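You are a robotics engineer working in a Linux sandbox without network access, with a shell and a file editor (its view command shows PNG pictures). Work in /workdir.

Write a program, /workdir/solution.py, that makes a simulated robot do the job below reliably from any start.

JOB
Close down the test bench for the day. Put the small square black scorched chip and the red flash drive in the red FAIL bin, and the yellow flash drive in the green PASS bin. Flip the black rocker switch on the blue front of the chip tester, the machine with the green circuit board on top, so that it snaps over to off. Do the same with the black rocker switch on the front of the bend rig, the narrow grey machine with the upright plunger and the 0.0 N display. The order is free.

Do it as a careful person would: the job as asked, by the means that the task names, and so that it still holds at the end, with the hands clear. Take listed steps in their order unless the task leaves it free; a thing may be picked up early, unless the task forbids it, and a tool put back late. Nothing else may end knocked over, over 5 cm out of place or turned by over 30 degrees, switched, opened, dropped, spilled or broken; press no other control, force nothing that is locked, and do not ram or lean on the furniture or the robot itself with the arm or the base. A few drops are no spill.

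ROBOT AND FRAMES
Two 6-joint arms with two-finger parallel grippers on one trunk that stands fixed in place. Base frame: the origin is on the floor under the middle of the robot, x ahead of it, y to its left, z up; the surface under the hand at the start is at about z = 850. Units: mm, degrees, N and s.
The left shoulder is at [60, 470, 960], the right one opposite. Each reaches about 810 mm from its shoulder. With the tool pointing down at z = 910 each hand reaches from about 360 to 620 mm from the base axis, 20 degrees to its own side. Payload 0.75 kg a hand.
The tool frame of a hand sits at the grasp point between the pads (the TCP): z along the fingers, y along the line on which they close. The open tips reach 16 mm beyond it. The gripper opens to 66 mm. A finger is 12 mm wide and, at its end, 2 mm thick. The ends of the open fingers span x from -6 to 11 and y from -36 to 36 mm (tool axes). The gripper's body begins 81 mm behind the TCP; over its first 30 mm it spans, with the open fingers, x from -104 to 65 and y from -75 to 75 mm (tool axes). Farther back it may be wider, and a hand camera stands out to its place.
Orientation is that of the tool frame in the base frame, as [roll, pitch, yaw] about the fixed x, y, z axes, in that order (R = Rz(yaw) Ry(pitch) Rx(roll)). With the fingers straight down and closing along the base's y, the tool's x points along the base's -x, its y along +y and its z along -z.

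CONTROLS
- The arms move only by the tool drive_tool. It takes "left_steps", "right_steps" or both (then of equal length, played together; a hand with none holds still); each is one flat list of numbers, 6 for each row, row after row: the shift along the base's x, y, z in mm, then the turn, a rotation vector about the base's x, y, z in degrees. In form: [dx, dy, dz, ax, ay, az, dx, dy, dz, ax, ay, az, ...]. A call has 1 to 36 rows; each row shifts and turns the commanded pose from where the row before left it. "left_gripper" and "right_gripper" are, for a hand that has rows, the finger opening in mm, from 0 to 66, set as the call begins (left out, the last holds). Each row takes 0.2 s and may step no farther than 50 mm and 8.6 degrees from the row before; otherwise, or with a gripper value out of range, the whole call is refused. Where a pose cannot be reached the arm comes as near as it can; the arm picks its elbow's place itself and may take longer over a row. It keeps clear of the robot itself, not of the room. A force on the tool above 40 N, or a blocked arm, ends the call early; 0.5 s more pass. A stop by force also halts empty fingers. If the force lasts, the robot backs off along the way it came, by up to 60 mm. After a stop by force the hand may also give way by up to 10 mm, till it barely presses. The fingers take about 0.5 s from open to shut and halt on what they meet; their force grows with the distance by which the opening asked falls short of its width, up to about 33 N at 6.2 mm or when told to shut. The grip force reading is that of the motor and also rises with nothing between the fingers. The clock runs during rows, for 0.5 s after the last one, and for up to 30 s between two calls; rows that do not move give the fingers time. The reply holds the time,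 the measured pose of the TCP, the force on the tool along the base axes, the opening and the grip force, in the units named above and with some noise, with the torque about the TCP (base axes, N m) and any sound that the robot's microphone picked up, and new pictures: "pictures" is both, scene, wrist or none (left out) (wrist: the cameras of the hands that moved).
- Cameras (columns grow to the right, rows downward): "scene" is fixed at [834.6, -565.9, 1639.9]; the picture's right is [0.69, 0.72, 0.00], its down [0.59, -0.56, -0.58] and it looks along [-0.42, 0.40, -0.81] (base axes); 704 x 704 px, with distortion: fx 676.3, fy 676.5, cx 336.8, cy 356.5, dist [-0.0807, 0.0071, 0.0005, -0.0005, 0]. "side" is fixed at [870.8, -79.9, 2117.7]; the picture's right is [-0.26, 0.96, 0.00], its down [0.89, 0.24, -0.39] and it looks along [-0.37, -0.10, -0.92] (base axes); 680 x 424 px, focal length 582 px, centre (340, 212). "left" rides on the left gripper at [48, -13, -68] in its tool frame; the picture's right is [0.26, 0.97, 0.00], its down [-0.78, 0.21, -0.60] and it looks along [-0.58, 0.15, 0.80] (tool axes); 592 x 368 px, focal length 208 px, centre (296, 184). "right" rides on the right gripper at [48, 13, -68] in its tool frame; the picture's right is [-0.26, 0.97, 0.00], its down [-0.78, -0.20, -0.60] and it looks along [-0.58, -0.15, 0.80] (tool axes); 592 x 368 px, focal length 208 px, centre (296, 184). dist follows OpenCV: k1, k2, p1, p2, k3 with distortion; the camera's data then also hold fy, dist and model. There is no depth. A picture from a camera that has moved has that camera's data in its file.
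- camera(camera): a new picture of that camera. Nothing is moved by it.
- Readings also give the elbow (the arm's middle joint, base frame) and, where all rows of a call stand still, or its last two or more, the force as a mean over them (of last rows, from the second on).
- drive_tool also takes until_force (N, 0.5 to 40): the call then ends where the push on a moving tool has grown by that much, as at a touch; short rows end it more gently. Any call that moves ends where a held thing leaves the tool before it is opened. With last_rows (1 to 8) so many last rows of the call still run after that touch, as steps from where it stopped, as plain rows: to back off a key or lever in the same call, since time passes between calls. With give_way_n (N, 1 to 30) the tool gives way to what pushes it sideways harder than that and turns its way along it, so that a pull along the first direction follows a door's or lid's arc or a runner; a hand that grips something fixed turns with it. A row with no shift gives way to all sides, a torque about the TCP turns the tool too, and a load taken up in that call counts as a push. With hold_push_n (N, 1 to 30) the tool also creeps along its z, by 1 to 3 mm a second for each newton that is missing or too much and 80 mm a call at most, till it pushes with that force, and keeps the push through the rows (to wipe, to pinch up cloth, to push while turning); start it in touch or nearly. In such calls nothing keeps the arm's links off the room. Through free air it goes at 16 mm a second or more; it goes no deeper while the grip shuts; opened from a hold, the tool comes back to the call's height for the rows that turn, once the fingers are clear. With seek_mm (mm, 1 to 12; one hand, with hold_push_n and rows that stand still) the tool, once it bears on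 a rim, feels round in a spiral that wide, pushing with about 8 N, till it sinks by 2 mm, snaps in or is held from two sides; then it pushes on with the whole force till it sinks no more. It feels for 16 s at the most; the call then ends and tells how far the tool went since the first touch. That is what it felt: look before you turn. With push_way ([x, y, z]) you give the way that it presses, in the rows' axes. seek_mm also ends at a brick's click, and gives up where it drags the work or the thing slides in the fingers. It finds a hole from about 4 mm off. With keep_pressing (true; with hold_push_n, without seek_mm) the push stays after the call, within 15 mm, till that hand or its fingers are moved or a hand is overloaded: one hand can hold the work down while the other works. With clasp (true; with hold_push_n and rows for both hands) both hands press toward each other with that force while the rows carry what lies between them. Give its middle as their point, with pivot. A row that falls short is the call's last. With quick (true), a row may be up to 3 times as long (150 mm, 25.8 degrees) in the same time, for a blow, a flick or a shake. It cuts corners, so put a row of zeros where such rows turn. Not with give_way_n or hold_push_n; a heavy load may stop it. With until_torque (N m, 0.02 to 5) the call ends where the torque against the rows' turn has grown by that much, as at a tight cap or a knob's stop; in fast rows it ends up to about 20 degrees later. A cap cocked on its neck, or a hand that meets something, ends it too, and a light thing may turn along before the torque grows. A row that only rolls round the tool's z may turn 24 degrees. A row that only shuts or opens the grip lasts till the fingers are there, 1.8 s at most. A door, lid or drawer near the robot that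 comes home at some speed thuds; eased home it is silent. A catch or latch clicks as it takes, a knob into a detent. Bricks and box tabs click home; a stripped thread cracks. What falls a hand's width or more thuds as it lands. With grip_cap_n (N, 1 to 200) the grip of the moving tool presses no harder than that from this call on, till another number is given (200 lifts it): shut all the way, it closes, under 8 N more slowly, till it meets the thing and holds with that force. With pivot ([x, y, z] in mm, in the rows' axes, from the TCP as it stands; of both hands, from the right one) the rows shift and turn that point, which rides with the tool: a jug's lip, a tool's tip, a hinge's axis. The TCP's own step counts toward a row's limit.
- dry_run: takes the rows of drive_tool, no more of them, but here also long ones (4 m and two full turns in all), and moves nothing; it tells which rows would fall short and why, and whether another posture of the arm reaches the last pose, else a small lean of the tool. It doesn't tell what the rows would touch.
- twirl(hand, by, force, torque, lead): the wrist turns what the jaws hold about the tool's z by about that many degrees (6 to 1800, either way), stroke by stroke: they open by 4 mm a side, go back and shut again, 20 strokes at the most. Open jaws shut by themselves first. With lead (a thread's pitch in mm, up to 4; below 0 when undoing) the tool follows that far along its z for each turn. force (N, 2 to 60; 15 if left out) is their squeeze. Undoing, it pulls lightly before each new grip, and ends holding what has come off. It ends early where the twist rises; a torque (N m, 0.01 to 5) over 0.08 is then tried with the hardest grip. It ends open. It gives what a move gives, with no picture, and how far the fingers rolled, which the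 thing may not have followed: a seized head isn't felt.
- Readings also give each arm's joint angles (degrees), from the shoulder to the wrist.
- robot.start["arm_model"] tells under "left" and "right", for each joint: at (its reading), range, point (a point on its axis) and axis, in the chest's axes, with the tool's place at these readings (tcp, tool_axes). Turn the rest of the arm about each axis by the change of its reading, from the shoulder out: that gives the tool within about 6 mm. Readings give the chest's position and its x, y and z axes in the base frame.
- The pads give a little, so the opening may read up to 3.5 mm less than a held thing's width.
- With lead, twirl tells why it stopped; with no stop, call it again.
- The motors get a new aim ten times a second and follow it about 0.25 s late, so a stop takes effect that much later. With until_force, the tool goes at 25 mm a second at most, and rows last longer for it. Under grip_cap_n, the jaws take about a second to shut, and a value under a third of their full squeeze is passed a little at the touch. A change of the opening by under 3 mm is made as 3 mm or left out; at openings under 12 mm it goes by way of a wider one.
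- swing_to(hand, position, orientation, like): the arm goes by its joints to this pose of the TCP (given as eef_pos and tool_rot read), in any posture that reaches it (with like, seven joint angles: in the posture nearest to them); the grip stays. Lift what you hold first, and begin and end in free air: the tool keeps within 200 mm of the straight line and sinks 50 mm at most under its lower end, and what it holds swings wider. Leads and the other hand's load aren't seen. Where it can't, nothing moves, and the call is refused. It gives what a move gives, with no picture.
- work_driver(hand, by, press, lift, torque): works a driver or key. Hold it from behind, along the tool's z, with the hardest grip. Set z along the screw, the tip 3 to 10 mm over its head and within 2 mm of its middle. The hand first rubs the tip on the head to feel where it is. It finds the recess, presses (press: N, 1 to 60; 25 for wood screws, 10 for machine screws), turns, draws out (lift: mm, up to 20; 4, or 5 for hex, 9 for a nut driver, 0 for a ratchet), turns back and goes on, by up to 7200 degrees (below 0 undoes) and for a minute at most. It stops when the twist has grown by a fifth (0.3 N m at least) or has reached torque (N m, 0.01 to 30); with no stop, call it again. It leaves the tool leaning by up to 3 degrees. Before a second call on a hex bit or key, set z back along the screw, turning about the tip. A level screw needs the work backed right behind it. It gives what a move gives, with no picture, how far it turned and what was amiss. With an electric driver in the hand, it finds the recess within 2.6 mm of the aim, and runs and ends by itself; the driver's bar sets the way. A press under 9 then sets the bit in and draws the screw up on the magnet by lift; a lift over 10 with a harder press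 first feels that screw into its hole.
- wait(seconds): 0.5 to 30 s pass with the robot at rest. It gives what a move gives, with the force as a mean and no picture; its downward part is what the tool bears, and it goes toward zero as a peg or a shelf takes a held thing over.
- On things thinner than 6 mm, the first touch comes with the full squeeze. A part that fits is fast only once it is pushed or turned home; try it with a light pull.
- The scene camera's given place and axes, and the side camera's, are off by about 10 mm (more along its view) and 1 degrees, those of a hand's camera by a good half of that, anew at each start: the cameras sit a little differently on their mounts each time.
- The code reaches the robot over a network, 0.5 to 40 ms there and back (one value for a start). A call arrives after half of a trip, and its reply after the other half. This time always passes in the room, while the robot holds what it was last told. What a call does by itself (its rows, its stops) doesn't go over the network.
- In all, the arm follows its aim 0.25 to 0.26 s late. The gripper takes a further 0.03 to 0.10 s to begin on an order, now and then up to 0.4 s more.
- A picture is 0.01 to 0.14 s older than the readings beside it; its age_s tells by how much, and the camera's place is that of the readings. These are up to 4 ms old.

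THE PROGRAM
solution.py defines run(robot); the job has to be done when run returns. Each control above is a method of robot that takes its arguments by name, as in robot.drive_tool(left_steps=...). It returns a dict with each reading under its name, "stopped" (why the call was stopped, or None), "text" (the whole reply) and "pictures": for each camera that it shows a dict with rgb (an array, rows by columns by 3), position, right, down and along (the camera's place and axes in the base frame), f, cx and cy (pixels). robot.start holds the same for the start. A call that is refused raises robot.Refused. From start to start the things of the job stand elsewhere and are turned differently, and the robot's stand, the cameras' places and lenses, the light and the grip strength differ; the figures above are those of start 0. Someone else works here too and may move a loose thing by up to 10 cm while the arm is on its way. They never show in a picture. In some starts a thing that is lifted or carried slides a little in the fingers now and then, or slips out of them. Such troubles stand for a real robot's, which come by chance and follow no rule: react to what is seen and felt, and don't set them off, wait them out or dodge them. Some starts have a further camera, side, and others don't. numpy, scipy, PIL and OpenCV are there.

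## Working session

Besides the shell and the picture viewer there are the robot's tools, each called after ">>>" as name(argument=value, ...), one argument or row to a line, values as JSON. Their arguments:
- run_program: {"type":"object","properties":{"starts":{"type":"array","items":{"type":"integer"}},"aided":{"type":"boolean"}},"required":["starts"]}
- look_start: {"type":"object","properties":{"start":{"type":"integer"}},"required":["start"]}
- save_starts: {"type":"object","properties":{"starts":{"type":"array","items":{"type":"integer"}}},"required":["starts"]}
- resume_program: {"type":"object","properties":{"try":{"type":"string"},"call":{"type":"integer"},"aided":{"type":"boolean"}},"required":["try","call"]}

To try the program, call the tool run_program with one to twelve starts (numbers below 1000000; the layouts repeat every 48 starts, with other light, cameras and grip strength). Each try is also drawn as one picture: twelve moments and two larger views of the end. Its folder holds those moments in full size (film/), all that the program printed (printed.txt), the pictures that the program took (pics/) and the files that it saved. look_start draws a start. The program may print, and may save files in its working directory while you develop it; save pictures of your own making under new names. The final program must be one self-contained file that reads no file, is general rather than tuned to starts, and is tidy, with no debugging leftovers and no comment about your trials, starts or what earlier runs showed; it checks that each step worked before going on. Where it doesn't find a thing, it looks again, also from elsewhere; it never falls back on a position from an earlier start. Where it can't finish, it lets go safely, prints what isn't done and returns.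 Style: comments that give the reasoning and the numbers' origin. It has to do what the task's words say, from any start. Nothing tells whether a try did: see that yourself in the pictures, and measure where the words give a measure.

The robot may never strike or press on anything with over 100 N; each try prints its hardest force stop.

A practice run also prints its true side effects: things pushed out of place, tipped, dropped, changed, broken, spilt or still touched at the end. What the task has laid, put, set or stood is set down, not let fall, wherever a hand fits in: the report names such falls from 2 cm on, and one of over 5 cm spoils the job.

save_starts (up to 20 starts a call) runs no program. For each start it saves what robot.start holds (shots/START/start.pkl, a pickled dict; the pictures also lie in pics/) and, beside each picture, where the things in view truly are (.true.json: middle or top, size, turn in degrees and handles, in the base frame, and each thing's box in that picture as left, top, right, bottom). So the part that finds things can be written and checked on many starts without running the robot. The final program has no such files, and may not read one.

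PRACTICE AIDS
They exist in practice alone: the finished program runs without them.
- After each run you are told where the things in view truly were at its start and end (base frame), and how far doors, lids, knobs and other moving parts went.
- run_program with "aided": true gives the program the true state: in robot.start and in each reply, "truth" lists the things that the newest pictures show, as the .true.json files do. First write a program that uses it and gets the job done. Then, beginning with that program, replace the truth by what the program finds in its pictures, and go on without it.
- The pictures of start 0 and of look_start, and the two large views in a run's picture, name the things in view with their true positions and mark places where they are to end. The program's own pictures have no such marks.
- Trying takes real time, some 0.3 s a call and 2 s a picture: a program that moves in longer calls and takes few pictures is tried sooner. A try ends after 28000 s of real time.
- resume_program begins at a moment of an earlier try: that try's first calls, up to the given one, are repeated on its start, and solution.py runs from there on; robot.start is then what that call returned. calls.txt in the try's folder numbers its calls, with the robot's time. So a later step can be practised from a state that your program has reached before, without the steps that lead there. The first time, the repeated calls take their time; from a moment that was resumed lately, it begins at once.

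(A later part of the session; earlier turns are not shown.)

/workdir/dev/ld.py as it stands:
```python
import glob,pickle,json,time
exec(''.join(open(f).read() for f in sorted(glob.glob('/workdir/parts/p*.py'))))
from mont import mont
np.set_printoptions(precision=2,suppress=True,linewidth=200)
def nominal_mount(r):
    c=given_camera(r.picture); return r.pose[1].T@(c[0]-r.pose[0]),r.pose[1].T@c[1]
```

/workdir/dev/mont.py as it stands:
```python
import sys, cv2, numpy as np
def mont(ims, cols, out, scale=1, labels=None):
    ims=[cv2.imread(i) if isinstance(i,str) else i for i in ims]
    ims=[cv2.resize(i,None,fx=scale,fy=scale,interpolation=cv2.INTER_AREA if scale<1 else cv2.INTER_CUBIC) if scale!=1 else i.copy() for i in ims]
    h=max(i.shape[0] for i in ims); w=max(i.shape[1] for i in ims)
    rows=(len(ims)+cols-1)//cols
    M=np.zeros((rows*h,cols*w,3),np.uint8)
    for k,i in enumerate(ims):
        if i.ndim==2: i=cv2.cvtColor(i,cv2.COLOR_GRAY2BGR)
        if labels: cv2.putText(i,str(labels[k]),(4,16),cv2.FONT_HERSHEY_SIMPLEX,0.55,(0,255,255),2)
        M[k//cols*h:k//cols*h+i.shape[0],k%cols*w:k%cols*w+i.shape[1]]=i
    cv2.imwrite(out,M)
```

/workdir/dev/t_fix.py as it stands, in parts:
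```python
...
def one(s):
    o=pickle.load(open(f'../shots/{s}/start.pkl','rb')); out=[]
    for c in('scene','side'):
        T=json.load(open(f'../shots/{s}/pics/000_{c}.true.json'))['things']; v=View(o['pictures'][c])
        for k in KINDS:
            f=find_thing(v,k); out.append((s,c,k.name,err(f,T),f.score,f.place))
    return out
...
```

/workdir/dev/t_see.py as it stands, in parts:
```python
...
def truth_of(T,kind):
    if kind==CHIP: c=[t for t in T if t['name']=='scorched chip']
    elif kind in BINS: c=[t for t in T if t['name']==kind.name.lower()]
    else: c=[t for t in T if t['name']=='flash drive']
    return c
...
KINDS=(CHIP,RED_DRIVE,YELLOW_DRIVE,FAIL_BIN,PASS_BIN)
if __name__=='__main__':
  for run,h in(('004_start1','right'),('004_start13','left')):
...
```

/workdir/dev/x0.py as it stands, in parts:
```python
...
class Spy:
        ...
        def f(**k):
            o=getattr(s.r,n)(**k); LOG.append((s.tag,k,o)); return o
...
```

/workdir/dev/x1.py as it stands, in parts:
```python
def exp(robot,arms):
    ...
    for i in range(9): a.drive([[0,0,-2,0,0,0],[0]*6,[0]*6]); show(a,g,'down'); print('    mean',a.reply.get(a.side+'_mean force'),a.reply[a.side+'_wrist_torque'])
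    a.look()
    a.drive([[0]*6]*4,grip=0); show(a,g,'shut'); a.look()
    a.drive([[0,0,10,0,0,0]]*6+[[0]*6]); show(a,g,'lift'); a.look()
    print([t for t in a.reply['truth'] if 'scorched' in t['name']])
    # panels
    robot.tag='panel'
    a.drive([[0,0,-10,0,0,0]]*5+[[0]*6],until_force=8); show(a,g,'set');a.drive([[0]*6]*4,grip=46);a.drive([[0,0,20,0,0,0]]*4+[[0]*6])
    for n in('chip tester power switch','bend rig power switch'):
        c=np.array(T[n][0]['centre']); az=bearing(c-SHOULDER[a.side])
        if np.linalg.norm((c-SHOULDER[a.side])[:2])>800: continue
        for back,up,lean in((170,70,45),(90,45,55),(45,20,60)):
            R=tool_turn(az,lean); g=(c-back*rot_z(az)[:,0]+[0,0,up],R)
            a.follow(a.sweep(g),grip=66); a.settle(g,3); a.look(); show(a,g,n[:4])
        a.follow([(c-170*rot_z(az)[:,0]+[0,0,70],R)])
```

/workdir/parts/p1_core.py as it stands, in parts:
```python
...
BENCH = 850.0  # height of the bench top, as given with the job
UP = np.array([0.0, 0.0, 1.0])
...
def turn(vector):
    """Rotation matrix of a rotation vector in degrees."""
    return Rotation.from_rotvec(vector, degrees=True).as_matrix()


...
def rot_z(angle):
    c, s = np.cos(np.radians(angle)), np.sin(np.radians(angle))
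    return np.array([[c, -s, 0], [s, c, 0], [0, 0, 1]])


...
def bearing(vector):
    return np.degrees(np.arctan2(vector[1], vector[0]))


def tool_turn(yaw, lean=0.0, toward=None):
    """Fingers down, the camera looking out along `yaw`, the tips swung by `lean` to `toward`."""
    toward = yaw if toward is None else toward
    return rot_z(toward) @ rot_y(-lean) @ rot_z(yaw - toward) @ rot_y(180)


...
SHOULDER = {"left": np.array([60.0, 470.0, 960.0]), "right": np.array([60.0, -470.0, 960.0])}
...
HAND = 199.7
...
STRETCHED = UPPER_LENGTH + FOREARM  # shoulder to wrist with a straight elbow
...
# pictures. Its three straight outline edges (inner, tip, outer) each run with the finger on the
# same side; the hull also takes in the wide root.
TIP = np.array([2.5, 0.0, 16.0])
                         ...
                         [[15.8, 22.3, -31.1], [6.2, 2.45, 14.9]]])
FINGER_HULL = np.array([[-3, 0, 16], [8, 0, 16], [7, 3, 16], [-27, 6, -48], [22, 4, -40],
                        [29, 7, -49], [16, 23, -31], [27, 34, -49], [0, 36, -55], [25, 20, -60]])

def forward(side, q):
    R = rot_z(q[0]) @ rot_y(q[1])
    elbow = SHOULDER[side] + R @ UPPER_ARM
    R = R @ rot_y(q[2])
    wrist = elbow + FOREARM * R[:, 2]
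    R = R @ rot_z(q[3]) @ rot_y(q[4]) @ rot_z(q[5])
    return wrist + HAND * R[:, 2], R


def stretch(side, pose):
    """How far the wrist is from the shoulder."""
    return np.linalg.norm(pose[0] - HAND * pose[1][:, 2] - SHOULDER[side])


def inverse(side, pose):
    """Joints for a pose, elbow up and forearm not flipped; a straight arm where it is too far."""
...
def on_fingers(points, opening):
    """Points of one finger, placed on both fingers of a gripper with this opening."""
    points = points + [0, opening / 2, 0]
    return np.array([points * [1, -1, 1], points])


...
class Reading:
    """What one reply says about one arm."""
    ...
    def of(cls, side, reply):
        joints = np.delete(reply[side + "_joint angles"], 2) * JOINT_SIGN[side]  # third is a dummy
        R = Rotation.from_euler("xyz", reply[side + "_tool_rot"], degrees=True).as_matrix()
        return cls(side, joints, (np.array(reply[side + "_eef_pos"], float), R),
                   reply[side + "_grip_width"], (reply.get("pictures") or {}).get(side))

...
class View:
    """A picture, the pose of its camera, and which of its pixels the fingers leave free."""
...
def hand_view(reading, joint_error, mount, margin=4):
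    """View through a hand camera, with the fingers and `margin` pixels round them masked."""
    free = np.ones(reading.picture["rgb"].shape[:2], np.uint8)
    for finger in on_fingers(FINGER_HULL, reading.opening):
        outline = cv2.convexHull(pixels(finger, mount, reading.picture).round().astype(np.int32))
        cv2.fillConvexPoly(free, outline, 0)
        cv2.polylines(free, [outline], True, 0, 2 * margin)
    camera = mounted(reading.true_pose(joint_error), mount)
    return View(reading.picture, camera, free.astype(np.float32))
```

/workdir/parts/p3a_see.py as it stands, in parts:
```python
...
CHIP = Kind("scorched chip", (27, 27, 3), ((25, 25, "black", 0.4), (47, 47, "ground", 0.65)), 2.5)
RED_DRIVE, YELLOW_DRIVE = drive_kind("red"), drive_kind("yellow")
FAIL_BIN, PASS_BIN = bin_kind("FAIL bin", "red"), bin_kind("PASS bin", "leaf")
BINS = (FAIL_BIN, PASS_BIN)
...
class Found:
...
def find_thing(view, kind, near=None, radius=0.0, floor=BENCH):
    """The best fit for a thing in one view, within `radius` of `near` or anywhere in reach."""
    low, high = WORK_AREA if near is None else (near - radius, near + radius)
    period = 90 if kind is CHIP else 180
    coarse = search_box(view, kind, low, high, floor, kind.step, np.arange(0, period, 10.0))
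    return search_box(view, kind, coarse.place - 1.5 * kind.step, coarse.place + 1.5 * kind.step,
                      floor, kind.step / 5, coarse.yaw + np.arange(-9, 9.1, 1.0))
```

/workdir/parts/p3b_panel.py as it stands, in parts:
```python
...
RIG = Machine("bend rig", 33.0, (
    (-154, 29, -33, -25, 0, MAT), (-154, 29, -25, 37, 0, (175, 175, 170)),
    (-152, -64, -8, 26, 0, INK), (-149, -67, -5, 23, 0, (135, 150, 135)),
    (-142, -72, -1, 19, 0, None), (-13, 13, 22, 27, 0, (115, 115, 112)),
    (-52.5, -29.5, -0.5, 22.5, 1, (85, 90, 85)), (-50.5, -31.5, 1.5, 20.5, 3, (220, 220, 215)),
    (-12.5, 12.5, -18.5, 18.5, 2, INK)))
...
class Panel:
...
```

View /workdir/v/a.png

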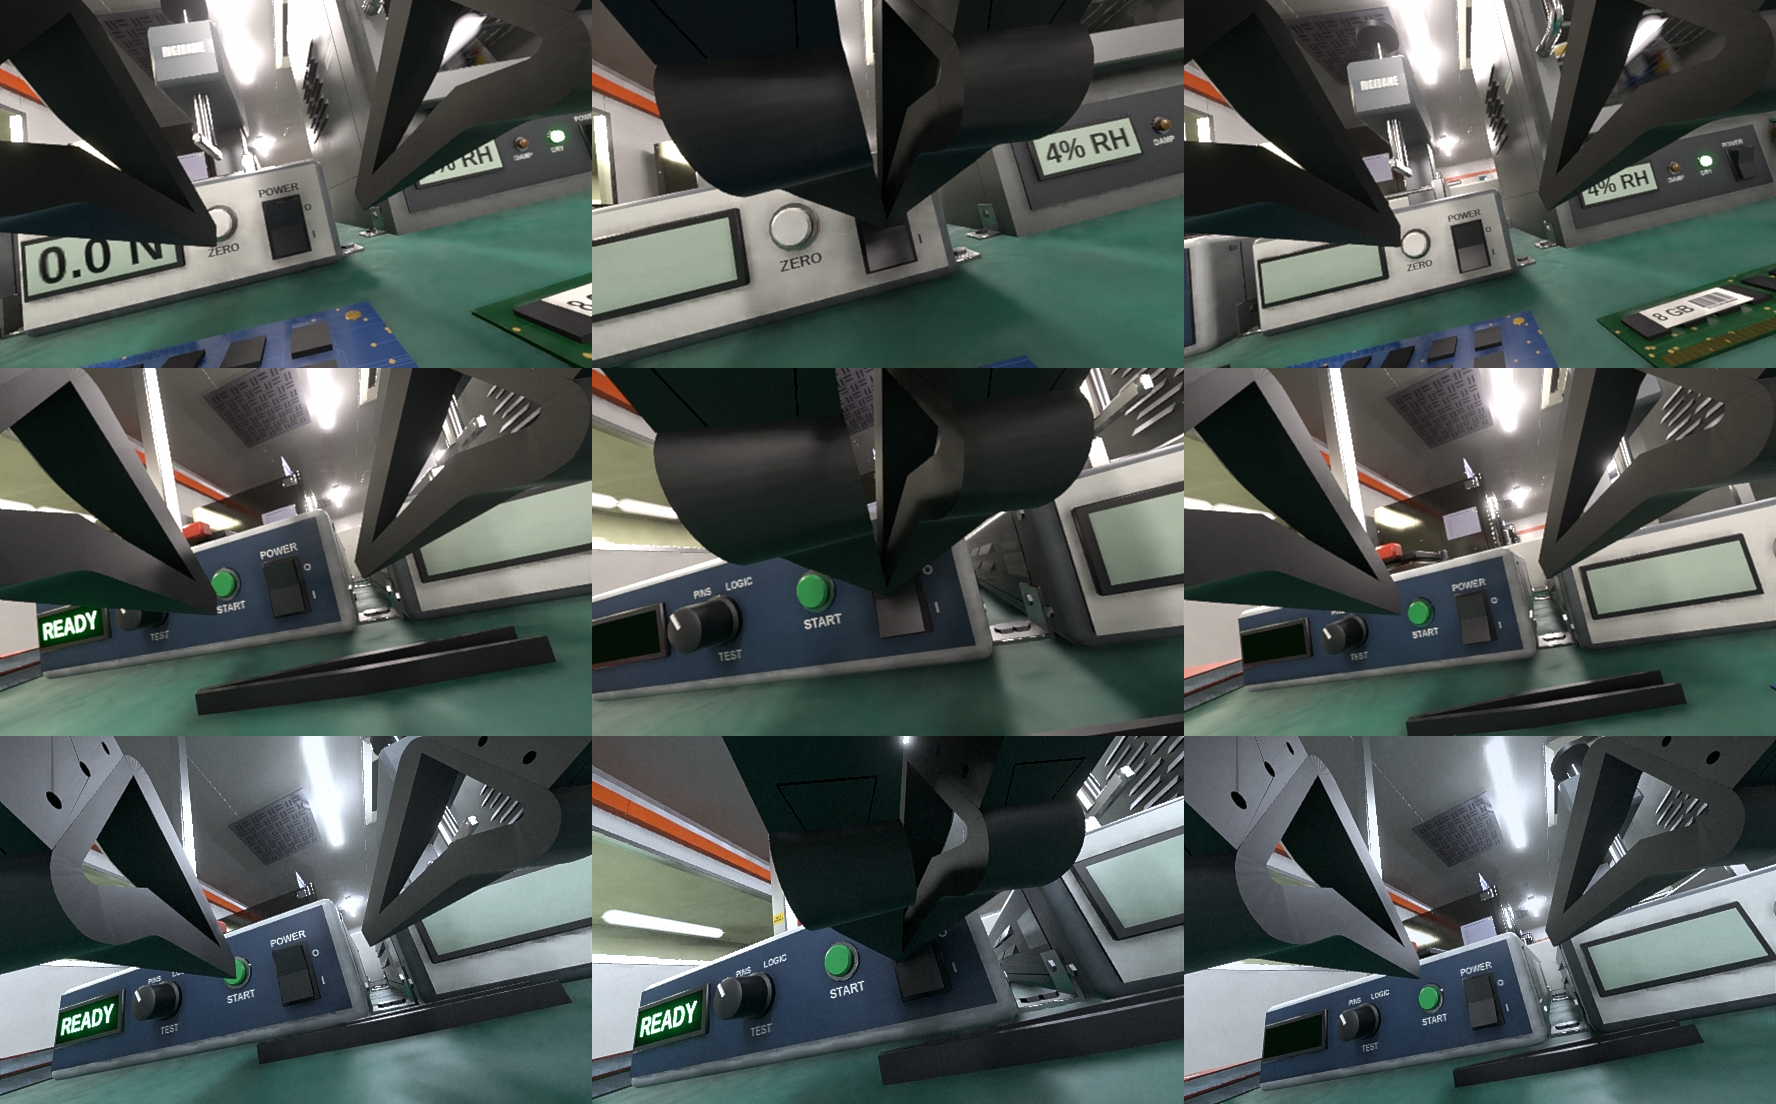

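```bash
cd /workdir/dev; python3 - <<'E'
from ld import *
NOSE=np.array([-3,0,16.])
for D in (560,600,640,680,720,750,775,790,800,806):
    out=[]
    for q5 in (3,8,15,25):
        for lean in np.arange(80,10,-.5):
            R=tool_turn(0,lean); g=(SHOULDER['right']*[1,1,0]+[D,0,898]-R@NOSE,R); q=inverse('right',g)
            if q[4]>=q5: break
        out.append(f'q5 {q5}: lean {lean} sh {q[1]:.0f} el {q[2]:.0f} st {stretch("right",g):.0f}')
    print(D,' | '.join(out))
ims=[]
for run,ids in(('006_start0',(19,27)),('006_start6',(37,44)),('005_start0',(24,38))):
    L,C=pickle.load(open(f'../runs/{run}/log.pkl','rb')); e,m=C['right']
    for i in ids:
        v=hand_view(Reading.of('right',L[i][2]),e,m,1); im=(v.rgb/255)**.6*255; ed=cv2.Canny((v.free*255).astype(np.uint8),50,100)>0; im[ed]=(255,0,255)
        ims.append(im.astype(np.uint8)[::-1,::-1,::-1])
mont(ims,3,'../v/a.png')
E
```

```text
560 q5 3: lean 49.0 sh 20 el 108 st 403 | q5 8: lean 46.0 sh 20 el 106 st 412 | q5 15: lean 42.0 sh 21 el 102 st 425 | q5 25: lean 36.0 sh 22 el 97 st 445
600 q5 3: lean 51.5 sh 26 el 99 st 435 | q5 8: lean 48.5 sh 26 el 97 st 443 | q5 15: lean 44.5 sh 27 el 94 st 456 | q5 25: lean 38.5 sh 28 el 88 st 475
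640 q5 3: lean 54.0 sh 32 el 90 st 468 | q5 8: lean 51.5 sh 32 el 88 st 475 | q5 15: lean 47.5 sh 33 el 85 st 486 | q5 25: lean 41.5 sh 34 el 79 st 504
680 q5 3: lean 57.5 sh 39 el 80 st 499 | q5 8: lean 54.5 sh 39 el 78 st 506 | q5 15: lean 50.5 sh 40 el 74 st 517 | q5 25: lean 45.0 sh 41 el 68 st 533
720 q5 3: lean 61.5 sh 46 el 69 st 530 | q5 8: lean 58.5 sh 46 el 67 st 537 | q5 15: lean 55.0 sh 47 el 63 st 545 | q5 25: lean 49.5 sh 49 el 56 st 559
750 q5 3: lean 65.0 sh 52 el 59 st 554 | q5 8: lean 62.5 sh 53 el 57 st 558 | q5 15: lean 58.5 sh 53 el 53 st 567 | q5 25: lean 53.5 sh 55 el 46 st 578
775 q5 3: lean 69.0 sh 59 el 49 st 573 | q5 8: lean 66.0 sh 59 el 47 st 577 | q5 15: lean 62.5 sh 60 el 43 st 583 | q5 25: lean 57.5 sh 62 el 34 st 594
790 q5 3: lean 71.5 sh 63 el 42 st 585 | q5 8: lean 69.0 sh 64 el 39 st 588 | q5 15: lean 65.0 sh 65 el 34 st 594 | q5 25: lean 61.0 sh 68 el 25 st 601
800 q5 3: lean 74.0 sh 67 el 36 st 592 | q5 8: lean 71.0 sh 68 el 33 st 595 | q5 15: lean 67.5 sh 69 el 27 st 600 | q5 25: lean 64.0 sh 74 el 15 st 606
806 q5 3: lean 75.5 sh 70 el 31 st 597 | q5 8: lean 73.0 sh 70 el 29 st 599 | q5 15: lean 69.5 sh 72 el 22 st 603 | q5 25: lean 66.5 sh 77 el 11 st 607
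```

View /workdir/v/a.png

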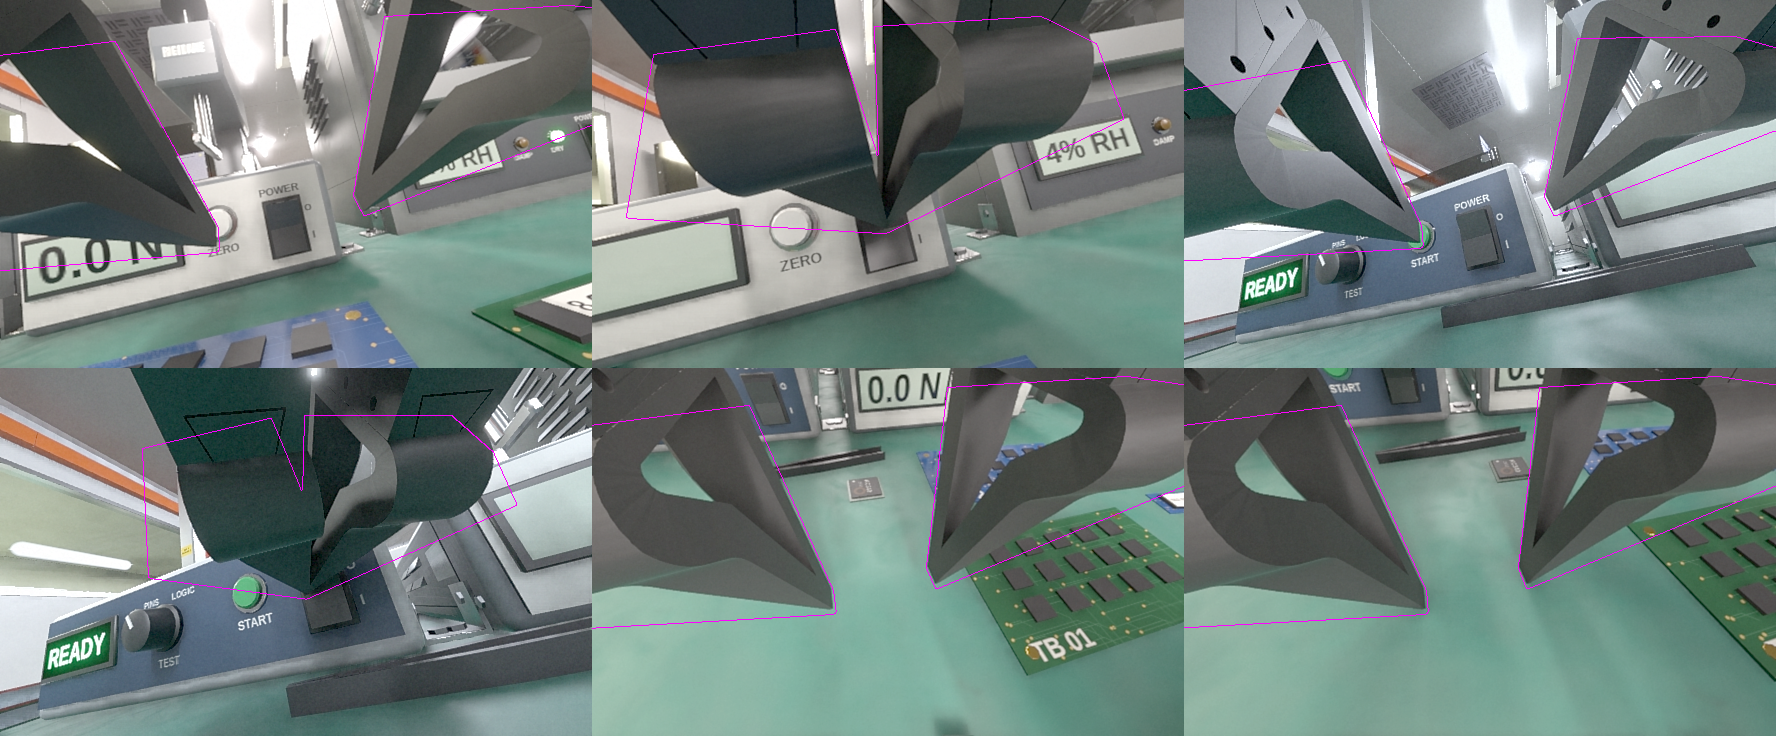

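```bash
cd /workdir; python3 - <<'E'
s=open('parts/p1_core.py').read()
a=s.index('FINGER_HULL ='); b=s.index('def forward')
s=s[:a]+'''FINGER_HULL = np.array([[-3, 0, 16], [8, 0, 16], [7, 3, 16], [-27, 5, -48], [27, 5, -49],
                        [17, 25, -31], [19, 33, -39], [20, 33, -47], [-22, 34, -44]])
FINGER_ROOT = np.array(list(product((-30, 25), (4, 27), (-50, -72))))


'''+s[b:]
s=s.replace("for finger in on_fingers(FINGER_HULL, reading.opening):","for finger in [*on_fingers(FINGER_HULL, reading.opening),\n                   *on_fingers(FINGER_ROOT, reading.opening)]:")
s=s.replace("same side; the hull also takes in the wide root.","same side; hull and root enclose all of it.")
open('parts/p1_core.py','w').write(s)
E
cat > parts/p5_plan.py <<'E'


# ---------------------------------------------------------------- choosing poses

BIN_FLOOR = BENCH + 3.0
TRAVEL_LEVEL = BENCH + 80.0  # the bins' rims, the 2 cm that an arm may sag, and 1 cm to spare
ENOUGH_ROOM = 6.0  # about twice what the calibrated hand is off


def lines(*corners):
    """Points at most 1 cm apart along a chain of corners, so that no bin wall fits between."""
    corners = np.array(corners, float)
    return np.vstack([np.linspace(a, b, int(np.linalg.norm(b - a) / 10) + 2)
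                      for a, b in zip(corners, corners[1:])])


def rectangle(x0, x1, y, z):
    return lines((x0, -y, z), (x1, -y, z), (x1, y, z), (x0, y, z), (x0, -y, z))


FINGER = np.vstack([lines((-27, 6, -49), (-3, 1, 16), (8, 1, 16), (29, 6, -49)),
                    lines((-24, 30, -55), (-22, 35, -42), (-17, 23, -31), (-3, 3, 16),
                          (8, 3, 16), (17, 23, -31), (22, 35, -42), (24, 30, -55))])
# Within the given outline of the body: the finger rails, the block on the outer side, and the
# hand camera on its stalk on the inner side.
BODY = np.vstack([rectangle(-35, 35, 75, -81), rectangle(-104, 65, 23, -81),
                  rectangle(-104, 65, 23, -135), rectangle(42, 62, 26, -63)])


def within_reach(side, pose):
    """Whether the joints get there with room to correct, and with the wrist clearly bent.

    A straight wrist lines up both roll joints, and the hand then strays from its path.
    """
    if not 200 < stretch(side, pose) < STRETCHED - 6:
        return False
    q = inverse(side, pose)
    return q[1] < 68 and 15 < q[4] < 120 and abs(q[5]) < 150


def raised(side, pose, height):
    """A pose lifted by `height`, and drawn in as far as it takes not to stretch the arm more."""
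    inward = -rot_z(bearing(pose[0] - HAND * pose[1][:, 2] - SHOULDER[side]))[:, 0]
    p = pose[0] + height * UP
    for _ in range(60):
        if stretch(side, (p, pose[1])) <= max(stretch(side, pose), STRETCHED - 20):
            break
        p = p + 2 * inward
    return p, pose[1]


def in_frame_of(thing, points):
    """Level coordinates of points along and across a thing."""
    return (points[..., :2] - thing.place) @ rot_z(thing.yaw)[:2, :2]


def lies_in(thing, box):
    return bool(np.all(np.abs(in_frame_of(box, thing.place)) < np.array(box.kind.size[:2]) / 2))


@dataclass
class Room:
    """What a hand has to keep off: loose things, the machines' fronts and the bench."""
    things: list
    panels: list

    def clearance(self, pose, opening, load=np.zeros((0, 3))):
        """Least distance from the hand, and the points `load` that it holds, to any of them."""
        cloud = np.vstack([BODY, *on_fingers(FINGER, opening), load]) @ pose[1].T + pose[0]
        gaps = [cloud[:len(BODY), 2] - BENCH - 8]  # tweezers and boards lie about, up to 8 mm high
        for thing in self.things:
            length, width, height = thing.kind.size
            if thing.kind in (RED_DRIVE, YELLOW_DRIVE):
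                length += 24  # the plug, at either end
            aside = np.max(np.abs(in_frame_of(thing, cloud)) - [length / 2, width / 2], axis=1)
            if thing.kind in BINS:
                aside = np.abs(aside + 1.5) - 1.5  # hollow, with 3 mm walls
            above = cloud[:, 2] - thing.floor - height
            gaps.append(np.hypot(np.maximum(aside, 0), np.maximum(above, 0)))
        for panel in self.panels:
            # The tester's dial stands out by 22 mm; all that is higher is set back.
            ahead = (panel.place - cloud) @ rot_z(panel.yaw)[:, 0]
            gaps.append(ahead - np.where(cloud[:, 2] < BENCH + 90, 22, 0))
        return min(gap.min() for gap in gaps)


@dataclass
class Plan:
    """A pose down at the work, and the one at travel level from which it is reached."""
    cost: float
    pose: tuple
    above: tuple
    opening: float


def standing_on(R, spot, opening, load=np.zeros((0, 3))):
    """The pose with the fingertips over `spot` and the lowest point of hand or load at its z."""
    ends = np.vstack([*on_fingers(FINGER, opening), load]) @ R.T
    tips = ends[ends[:, 2] < ends[:, 2].min() + 2].mean(0) if len(load) == 0 else R @ TIP
    return spot - [tips[0], tips[1], ends[:, 2].min()], R


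def best_plan(side, room, choices, load=np.zeros((0, 3))):
    """The cheapest of the choices (cost, orientation, spot, opening) that fits, or None.

    A stretched arm is hard to steer, and a tight fit leaves nothing for errors: both cost extra.
    """
    best = None
    for cost, R, spot, opening in sorted(choices, key=lambda choice: choice[0]):
        if best and cost >= best.cost:
            break
        pose = standing_on(R, spot, opening, load)
        if not within_reach(side, pose):
            continue
        cost += max(stretch(side, pose) - 565, 0) * 0.8 + abs(inverse(side, pose)[5]) / 12
        if best and cost >= best.cost:
            continue
        above = raised(side, pose, TRAVEL_LEVEL - spot[2])
        gap = min(room.clearance((pose[0] + s * (above[0] - pose[0]), R), opening, load)
                  for s in (0, 0.25, 0.5, 0.75))
        cost += 4 * max(18 - gap, 0)
        if gap > ENOUGH_ROOM and within_reach(side, above) and (not best or cost < best.cost):
            best = Plan(cost, pose, above, opening)
    return best


def plan_grasp(side, room, thing, clutter=lambda yaw, opening: 0.0):
    """Pinch a thing across its width, with both fingertips down on what it lies on.

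    The hand may lean about the line on which the fingers close. Last resorts for reach and room
    are to meet the thing askew, which the fingers straighten out, and, for the thicker drives,
    to lean a little sideways.
    """
    choices = []
    turns = range(0, 360, 90 if thing.kind is CHIP else 180)
    sideways = (0,) if thing.kind is CHIP else (0, -7, 7)
    for quarter, skew, spare in product(turns, (0, -12, 12, -24, 24), (24, 12)):
        yaw, opening = thing.yaw + quarter + skew, thing.kind.size[1] + spare + abs(skew) / 3
        base = 2 * abs(skew) + 2 * (24 - spare) + clutter(yaw, opening)
        for lean, roll in product(range(-30, 51, 5), sideways):
            R = turn(roll * rot_z(yaw)[:, 0]) @ tool_turn(yaw, lean)
            choices.append((base + lean ** 2 / 30 + 3 * abs(roll), R,
                            np.r_[thing.place, thing.floor], opening))
    return best_plan(side, room, choices)


def load_of(thing, pose):
    """Outline of a thing in the frame of the hand that pinches it at `pose`."""
    length, width, _ = thing.kind.size
    length += 0 if thing.kind is CHIP else 24
    flat = rectangle(-length / 2, length / 2, width / 2, 0) @ rot_z(bearing(pose[1][:, 1]) + 90).T
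    return (flat + np.r_[thing.place, thing.floor] - pose[0]) @ pose[1]


def plan_release(side, room, spots, load, opening):
    """Set a load down on one of the spots (cost, x y z), with room to open the fingers."""
    level = np.cross(load[1] - load[0], load[len(load) // 2] - load[0])
    level /= np.linalg.norm(level)  # was upright when the load lay on the bench
    toward = bearing(spots[0][1] - SHOULDER[side])
    choices = []
    for yaw, lean, roll in product(range(-90, 91, 15), range(0, 46, 5), (0, -15, 15)):
        R = turn(roll * rot_z(toward + yaw)[:, 0]) @ tool_turn(toward + yaw, lean)
        tilt = np.degrees(np.arccos(min(abs((R @ level)[2]), 1)))
        if tilt < 32:
            choices += [(cost + lean / 3 + tilt ** 2 / 15, R, spot, opening + 12)
                        for cost, spot in spots]
    return best_plan(side, room, choices, load)


def spots_in(box):
    """Places in a bin, the middle preferred; far out, a load may be let go 1 cm up."""
    offsets = product(range(-54, 55, 18), (0, -14, 14, -28, 28), (0, 10))
    spots = [(np.hypot(x / 2, y) / 3 + 3 * z, np.r_[box.place, BIN_FLOOR]
              + rot_z(box.yaw) @ [x, y, z]) for x, y, z in offsets]
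    return sorted(spots, key=lambda spot: spot[0])
E
cd dev; cat > t_plan.py <<'E'
from t_see import *
from multiprocessing import Pool
def layout(s):
    T={}
    for c in('scene','side','left','right'):
        for t in json.load(open(f'../shots/{s}/pics/000_{c}.true.json'))['things']: T[(t['name'],tuple(t['centre']))]=t
    return list(T.values())
def world(s):
    T=layout(s); o=pickle.load(open(f'../shots/{s}/start.pkl','rb')); W={}
    for k in(CHIP,)+BINS:
        t=truth_of(T,k)[0]; W[k]=Found(k,np.array(t['centre'][:2]),t['yaw']+90*(k in BINS),1)
    D=[Found(None,np.array(t['centre'][:2])-6*rot_z(t['yaw'])[:2,0],t['yaw'],1) for t in truth_of(T,RED_DRIVE)]
    y=max((find_thing(View(o['pictures'][c]),YELLOW_DRIVE) for c in('scene','side')),key=lambda f:f.score)
    D.sort(key=lambda d:np.linalg.norm(d.place-y.place))
    W[YELLOW_DRIVE]=replace(D[0],kind=YELLOW_DRIVE)
    if len(D)>1: W[RED_DRIVE]=replace(D[1],kind=RED_DRIVE)
    sw=[t for t in T if t['name'] in('chip tester power switch','bend rig power switch')]
    return W,[Panel(RIG,np.array(t['centre']),bearing(t['axis'])+90,1) for t in sw]
def lean(p): return np.degrees(np.arccos(-p.pose[1][2,2]))
def one(s):
    W,P=WS[s]; out=f'{s:2d} '; t=time.time()
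    for k,b in((CHIP,FAIL_BIN),(RED_DRIVE,FAIL_BIN),(YELLOW_DRIVE,PASS_BIN)):
        if k not in W: out+=' ? |'; continue
        room=Room([f for f in W.values() if f.kind!=k],P); out+=k.name[0]+':'
        for h in SHOULDER:
            g=plan_grasp(h,room,W[k])
            if g:
                r=plan_release(h,room,spots_in(W[b]),load_of(W[k],g.pose),k.size[1])
                out+=f' {h[0].upper()}{g.cost:.0f}/{lean(g):.0f}>'+(f'{r.cost:.0f}/{lean(r):.0f}' if r else 'X')
        out+=' | '
    return out+f'{time.time()-t:.0f}s'
import os
if os.path.exists('ws.pkl'): WS=[({k:Found(k,*w[k.name]) for k in KINDS if k.name in w},[Panel(RIG,*p) for p in P]) for w,P in pickle.load(open('ws.pkl','rb'))]
else:
    WS=[world(s) for s in range(40)]
    pickle.dump([({k.name:(f.place,f.yaw,1) for k,f in W.items()},[(p.place,p.yaw,1) for p in P]) for W,P in WS],open('ws.pkl','wb'))
if __name__=='__main__':
    cv2.setNumThreads(1)
    print('\n'.join(Pool(2).map(one,range(40))))
E
time OMP_NUM_THREADS=1 python3 t_plan.py
```

```text
 0 s: R2/5>2/0 | r: R7/0>6/0 | y: R4/5>15/0 | 1s
 1 s: R10/15>12/10 | r: R7/0>13/0 | y: R5/0>9/5 | 1s
 2 s: L1/0>5/0 | r: L5/0>13/0 | y: L2/0>10/0 | 1s
 3 s: L30/25>X R127/40>49/20 | r: L14/0>X R29/25>39/10 | y: L1/0>9/0 R21/20>156/45 | 14s
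 4 s: L20/20>22/15 R106/40>49/20 | r: L1/0>25/15 R108/40>53/15 | y: L2/5>14/0 R86/30>X | 17s
 5 s: L69/25>19/15 R115/40>49/20 | r: L4/5>12/10 | y: L44/25>34/5 | 10s
 6 s: R60/15>12/10 | r: L200/45>X R0/0>11/0 | y: R19/10>40/15 | 4s
 7 s: R3/5>7/0 | r: R7/0>13/0 | y: R3/0>63/16 | 3s
 8 s: R6/10>8/5 | r: L79/40>X R3/0>12/0 | y: R7/0>88/25 | 4s
 9 s: L3/0>5/0 | r: L2/0>11/0 | y: L2/0>8/0 | 1s
10 s: L2/0>0/0 | r: L1/0>7/0 | y: L29/12>23/0 | 1s
11 s: R2/5>2/0 | r: R6/0>8/0 | y: R7/5>31/15 | 3s
12 s: R4/0>5/0 | r: R1/0>13/0 | y: R27/7>27/0 | 3s
13 s: L2/0>4/0 | r: L4/0>12/0 | y: L2/0>12/0 | 1s
14 s: L3/0>4/0 | r: L3/0>12/0 | y: L1/0>12/0 | 1s
15 s: R9/15>14/10 | r: R2/0>14/0 | y: R4/0>37/16 | 3s
16 s: R38/10>6/5 | r: L148/40>X R4/0>9/0 | y: R38/21>31/15 | 5s
17 s: R5/10>10/5 | r: R28/12>21/5 | y: R1/0>10/0 | 3s
18 s: R4/0>6/0 | r: R2/0>12/0 | y: R2/0>10/0 | 1s
19 s: R7/10>5/5 | r: R5/0>8/0 | y: R1/5>34/15 | 2s
20 s: L1/0>1/0 | r: L5/0>7/0 | y: L3/0>8/0 | 1s
21 s: R23/0>4/0 | r: R7/0>12/0 | y: R20/10>85/29 | 4s
22 s: L109/30>X | r: L2/0>96/21 R180/45>67/20 | y: L7/0>15/5 R16/20>X | 13s
23 s: R17/20>13/10 | r: R3/0>9/0 | y: R3/0>5/0 | 1s
24 s: R33/30>31/15 | r: L28/25>X R7/0>10/0 | y: R82/31>88/33 | 9s
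25 s: L3/0>6/0 | r: L15/20>29/5 | y: L3/0>8/0 | 4s
26 s: L2/0>2/0 | r: L0/0>7/0 | y: L6/0>11/0 | 1s
27 s: R1/0>5/0 | r: R2/0>13/0 | y: R3/0>17/10 | 2s
28 s: R3/0>1/0 | r: L76/40>X R5/0>8/0 | y: R4/0>143/30 | 2s
29 s: L1/0>2/0 | r: L3/0>9/0 | y: L4/0>10/0 | 1s
30 s: R8/15>10/10 | r: L14/20>X R7/0>11/0 | y: R16/20>157/45 | 5s
31 s: L28/25>70/21 R173/45>62/20 | r: L2/0>64/18 R89/30>46/10 | y: L2/5>8/0 | 30s
32 s: R6/5>5/0 | r: L17/15>X R6/5>12/0 | y: R5/0>51/20 | 3s
33 s: R10/10>9/5 | r: R3/0>11/0 | y: R16/20>77/29 | 8s
34 s: R3/5>2/0 | r: L70/35>X R6/0>4/0 | y: R9/10>19/5 | 1s
35 s: L0/0>1/0 | r: L7/10>13/0 | y: L7/0>7/0 | 1s
36 s: L1/0>6/0 | r: L6/0>13/0 | y: L0/0>9/0 | 1s
37 s: R2/5>7/0 | r: R6/0>11/0 | y: L151/45>62/20 R6/0>16/5 | 10s
38 s: L25/25>X R52/30>25/15 | r: L2/0>X R32/25>37/5 | y: L5/0>11/0 R169/45>X | 9s
39 s: L1/0>0/0 | r: L7/0>8/0 | y: L7/0>9/0 | 1s
real	2m47.205s
user	4m3.290s
sys	0m4.725s
```

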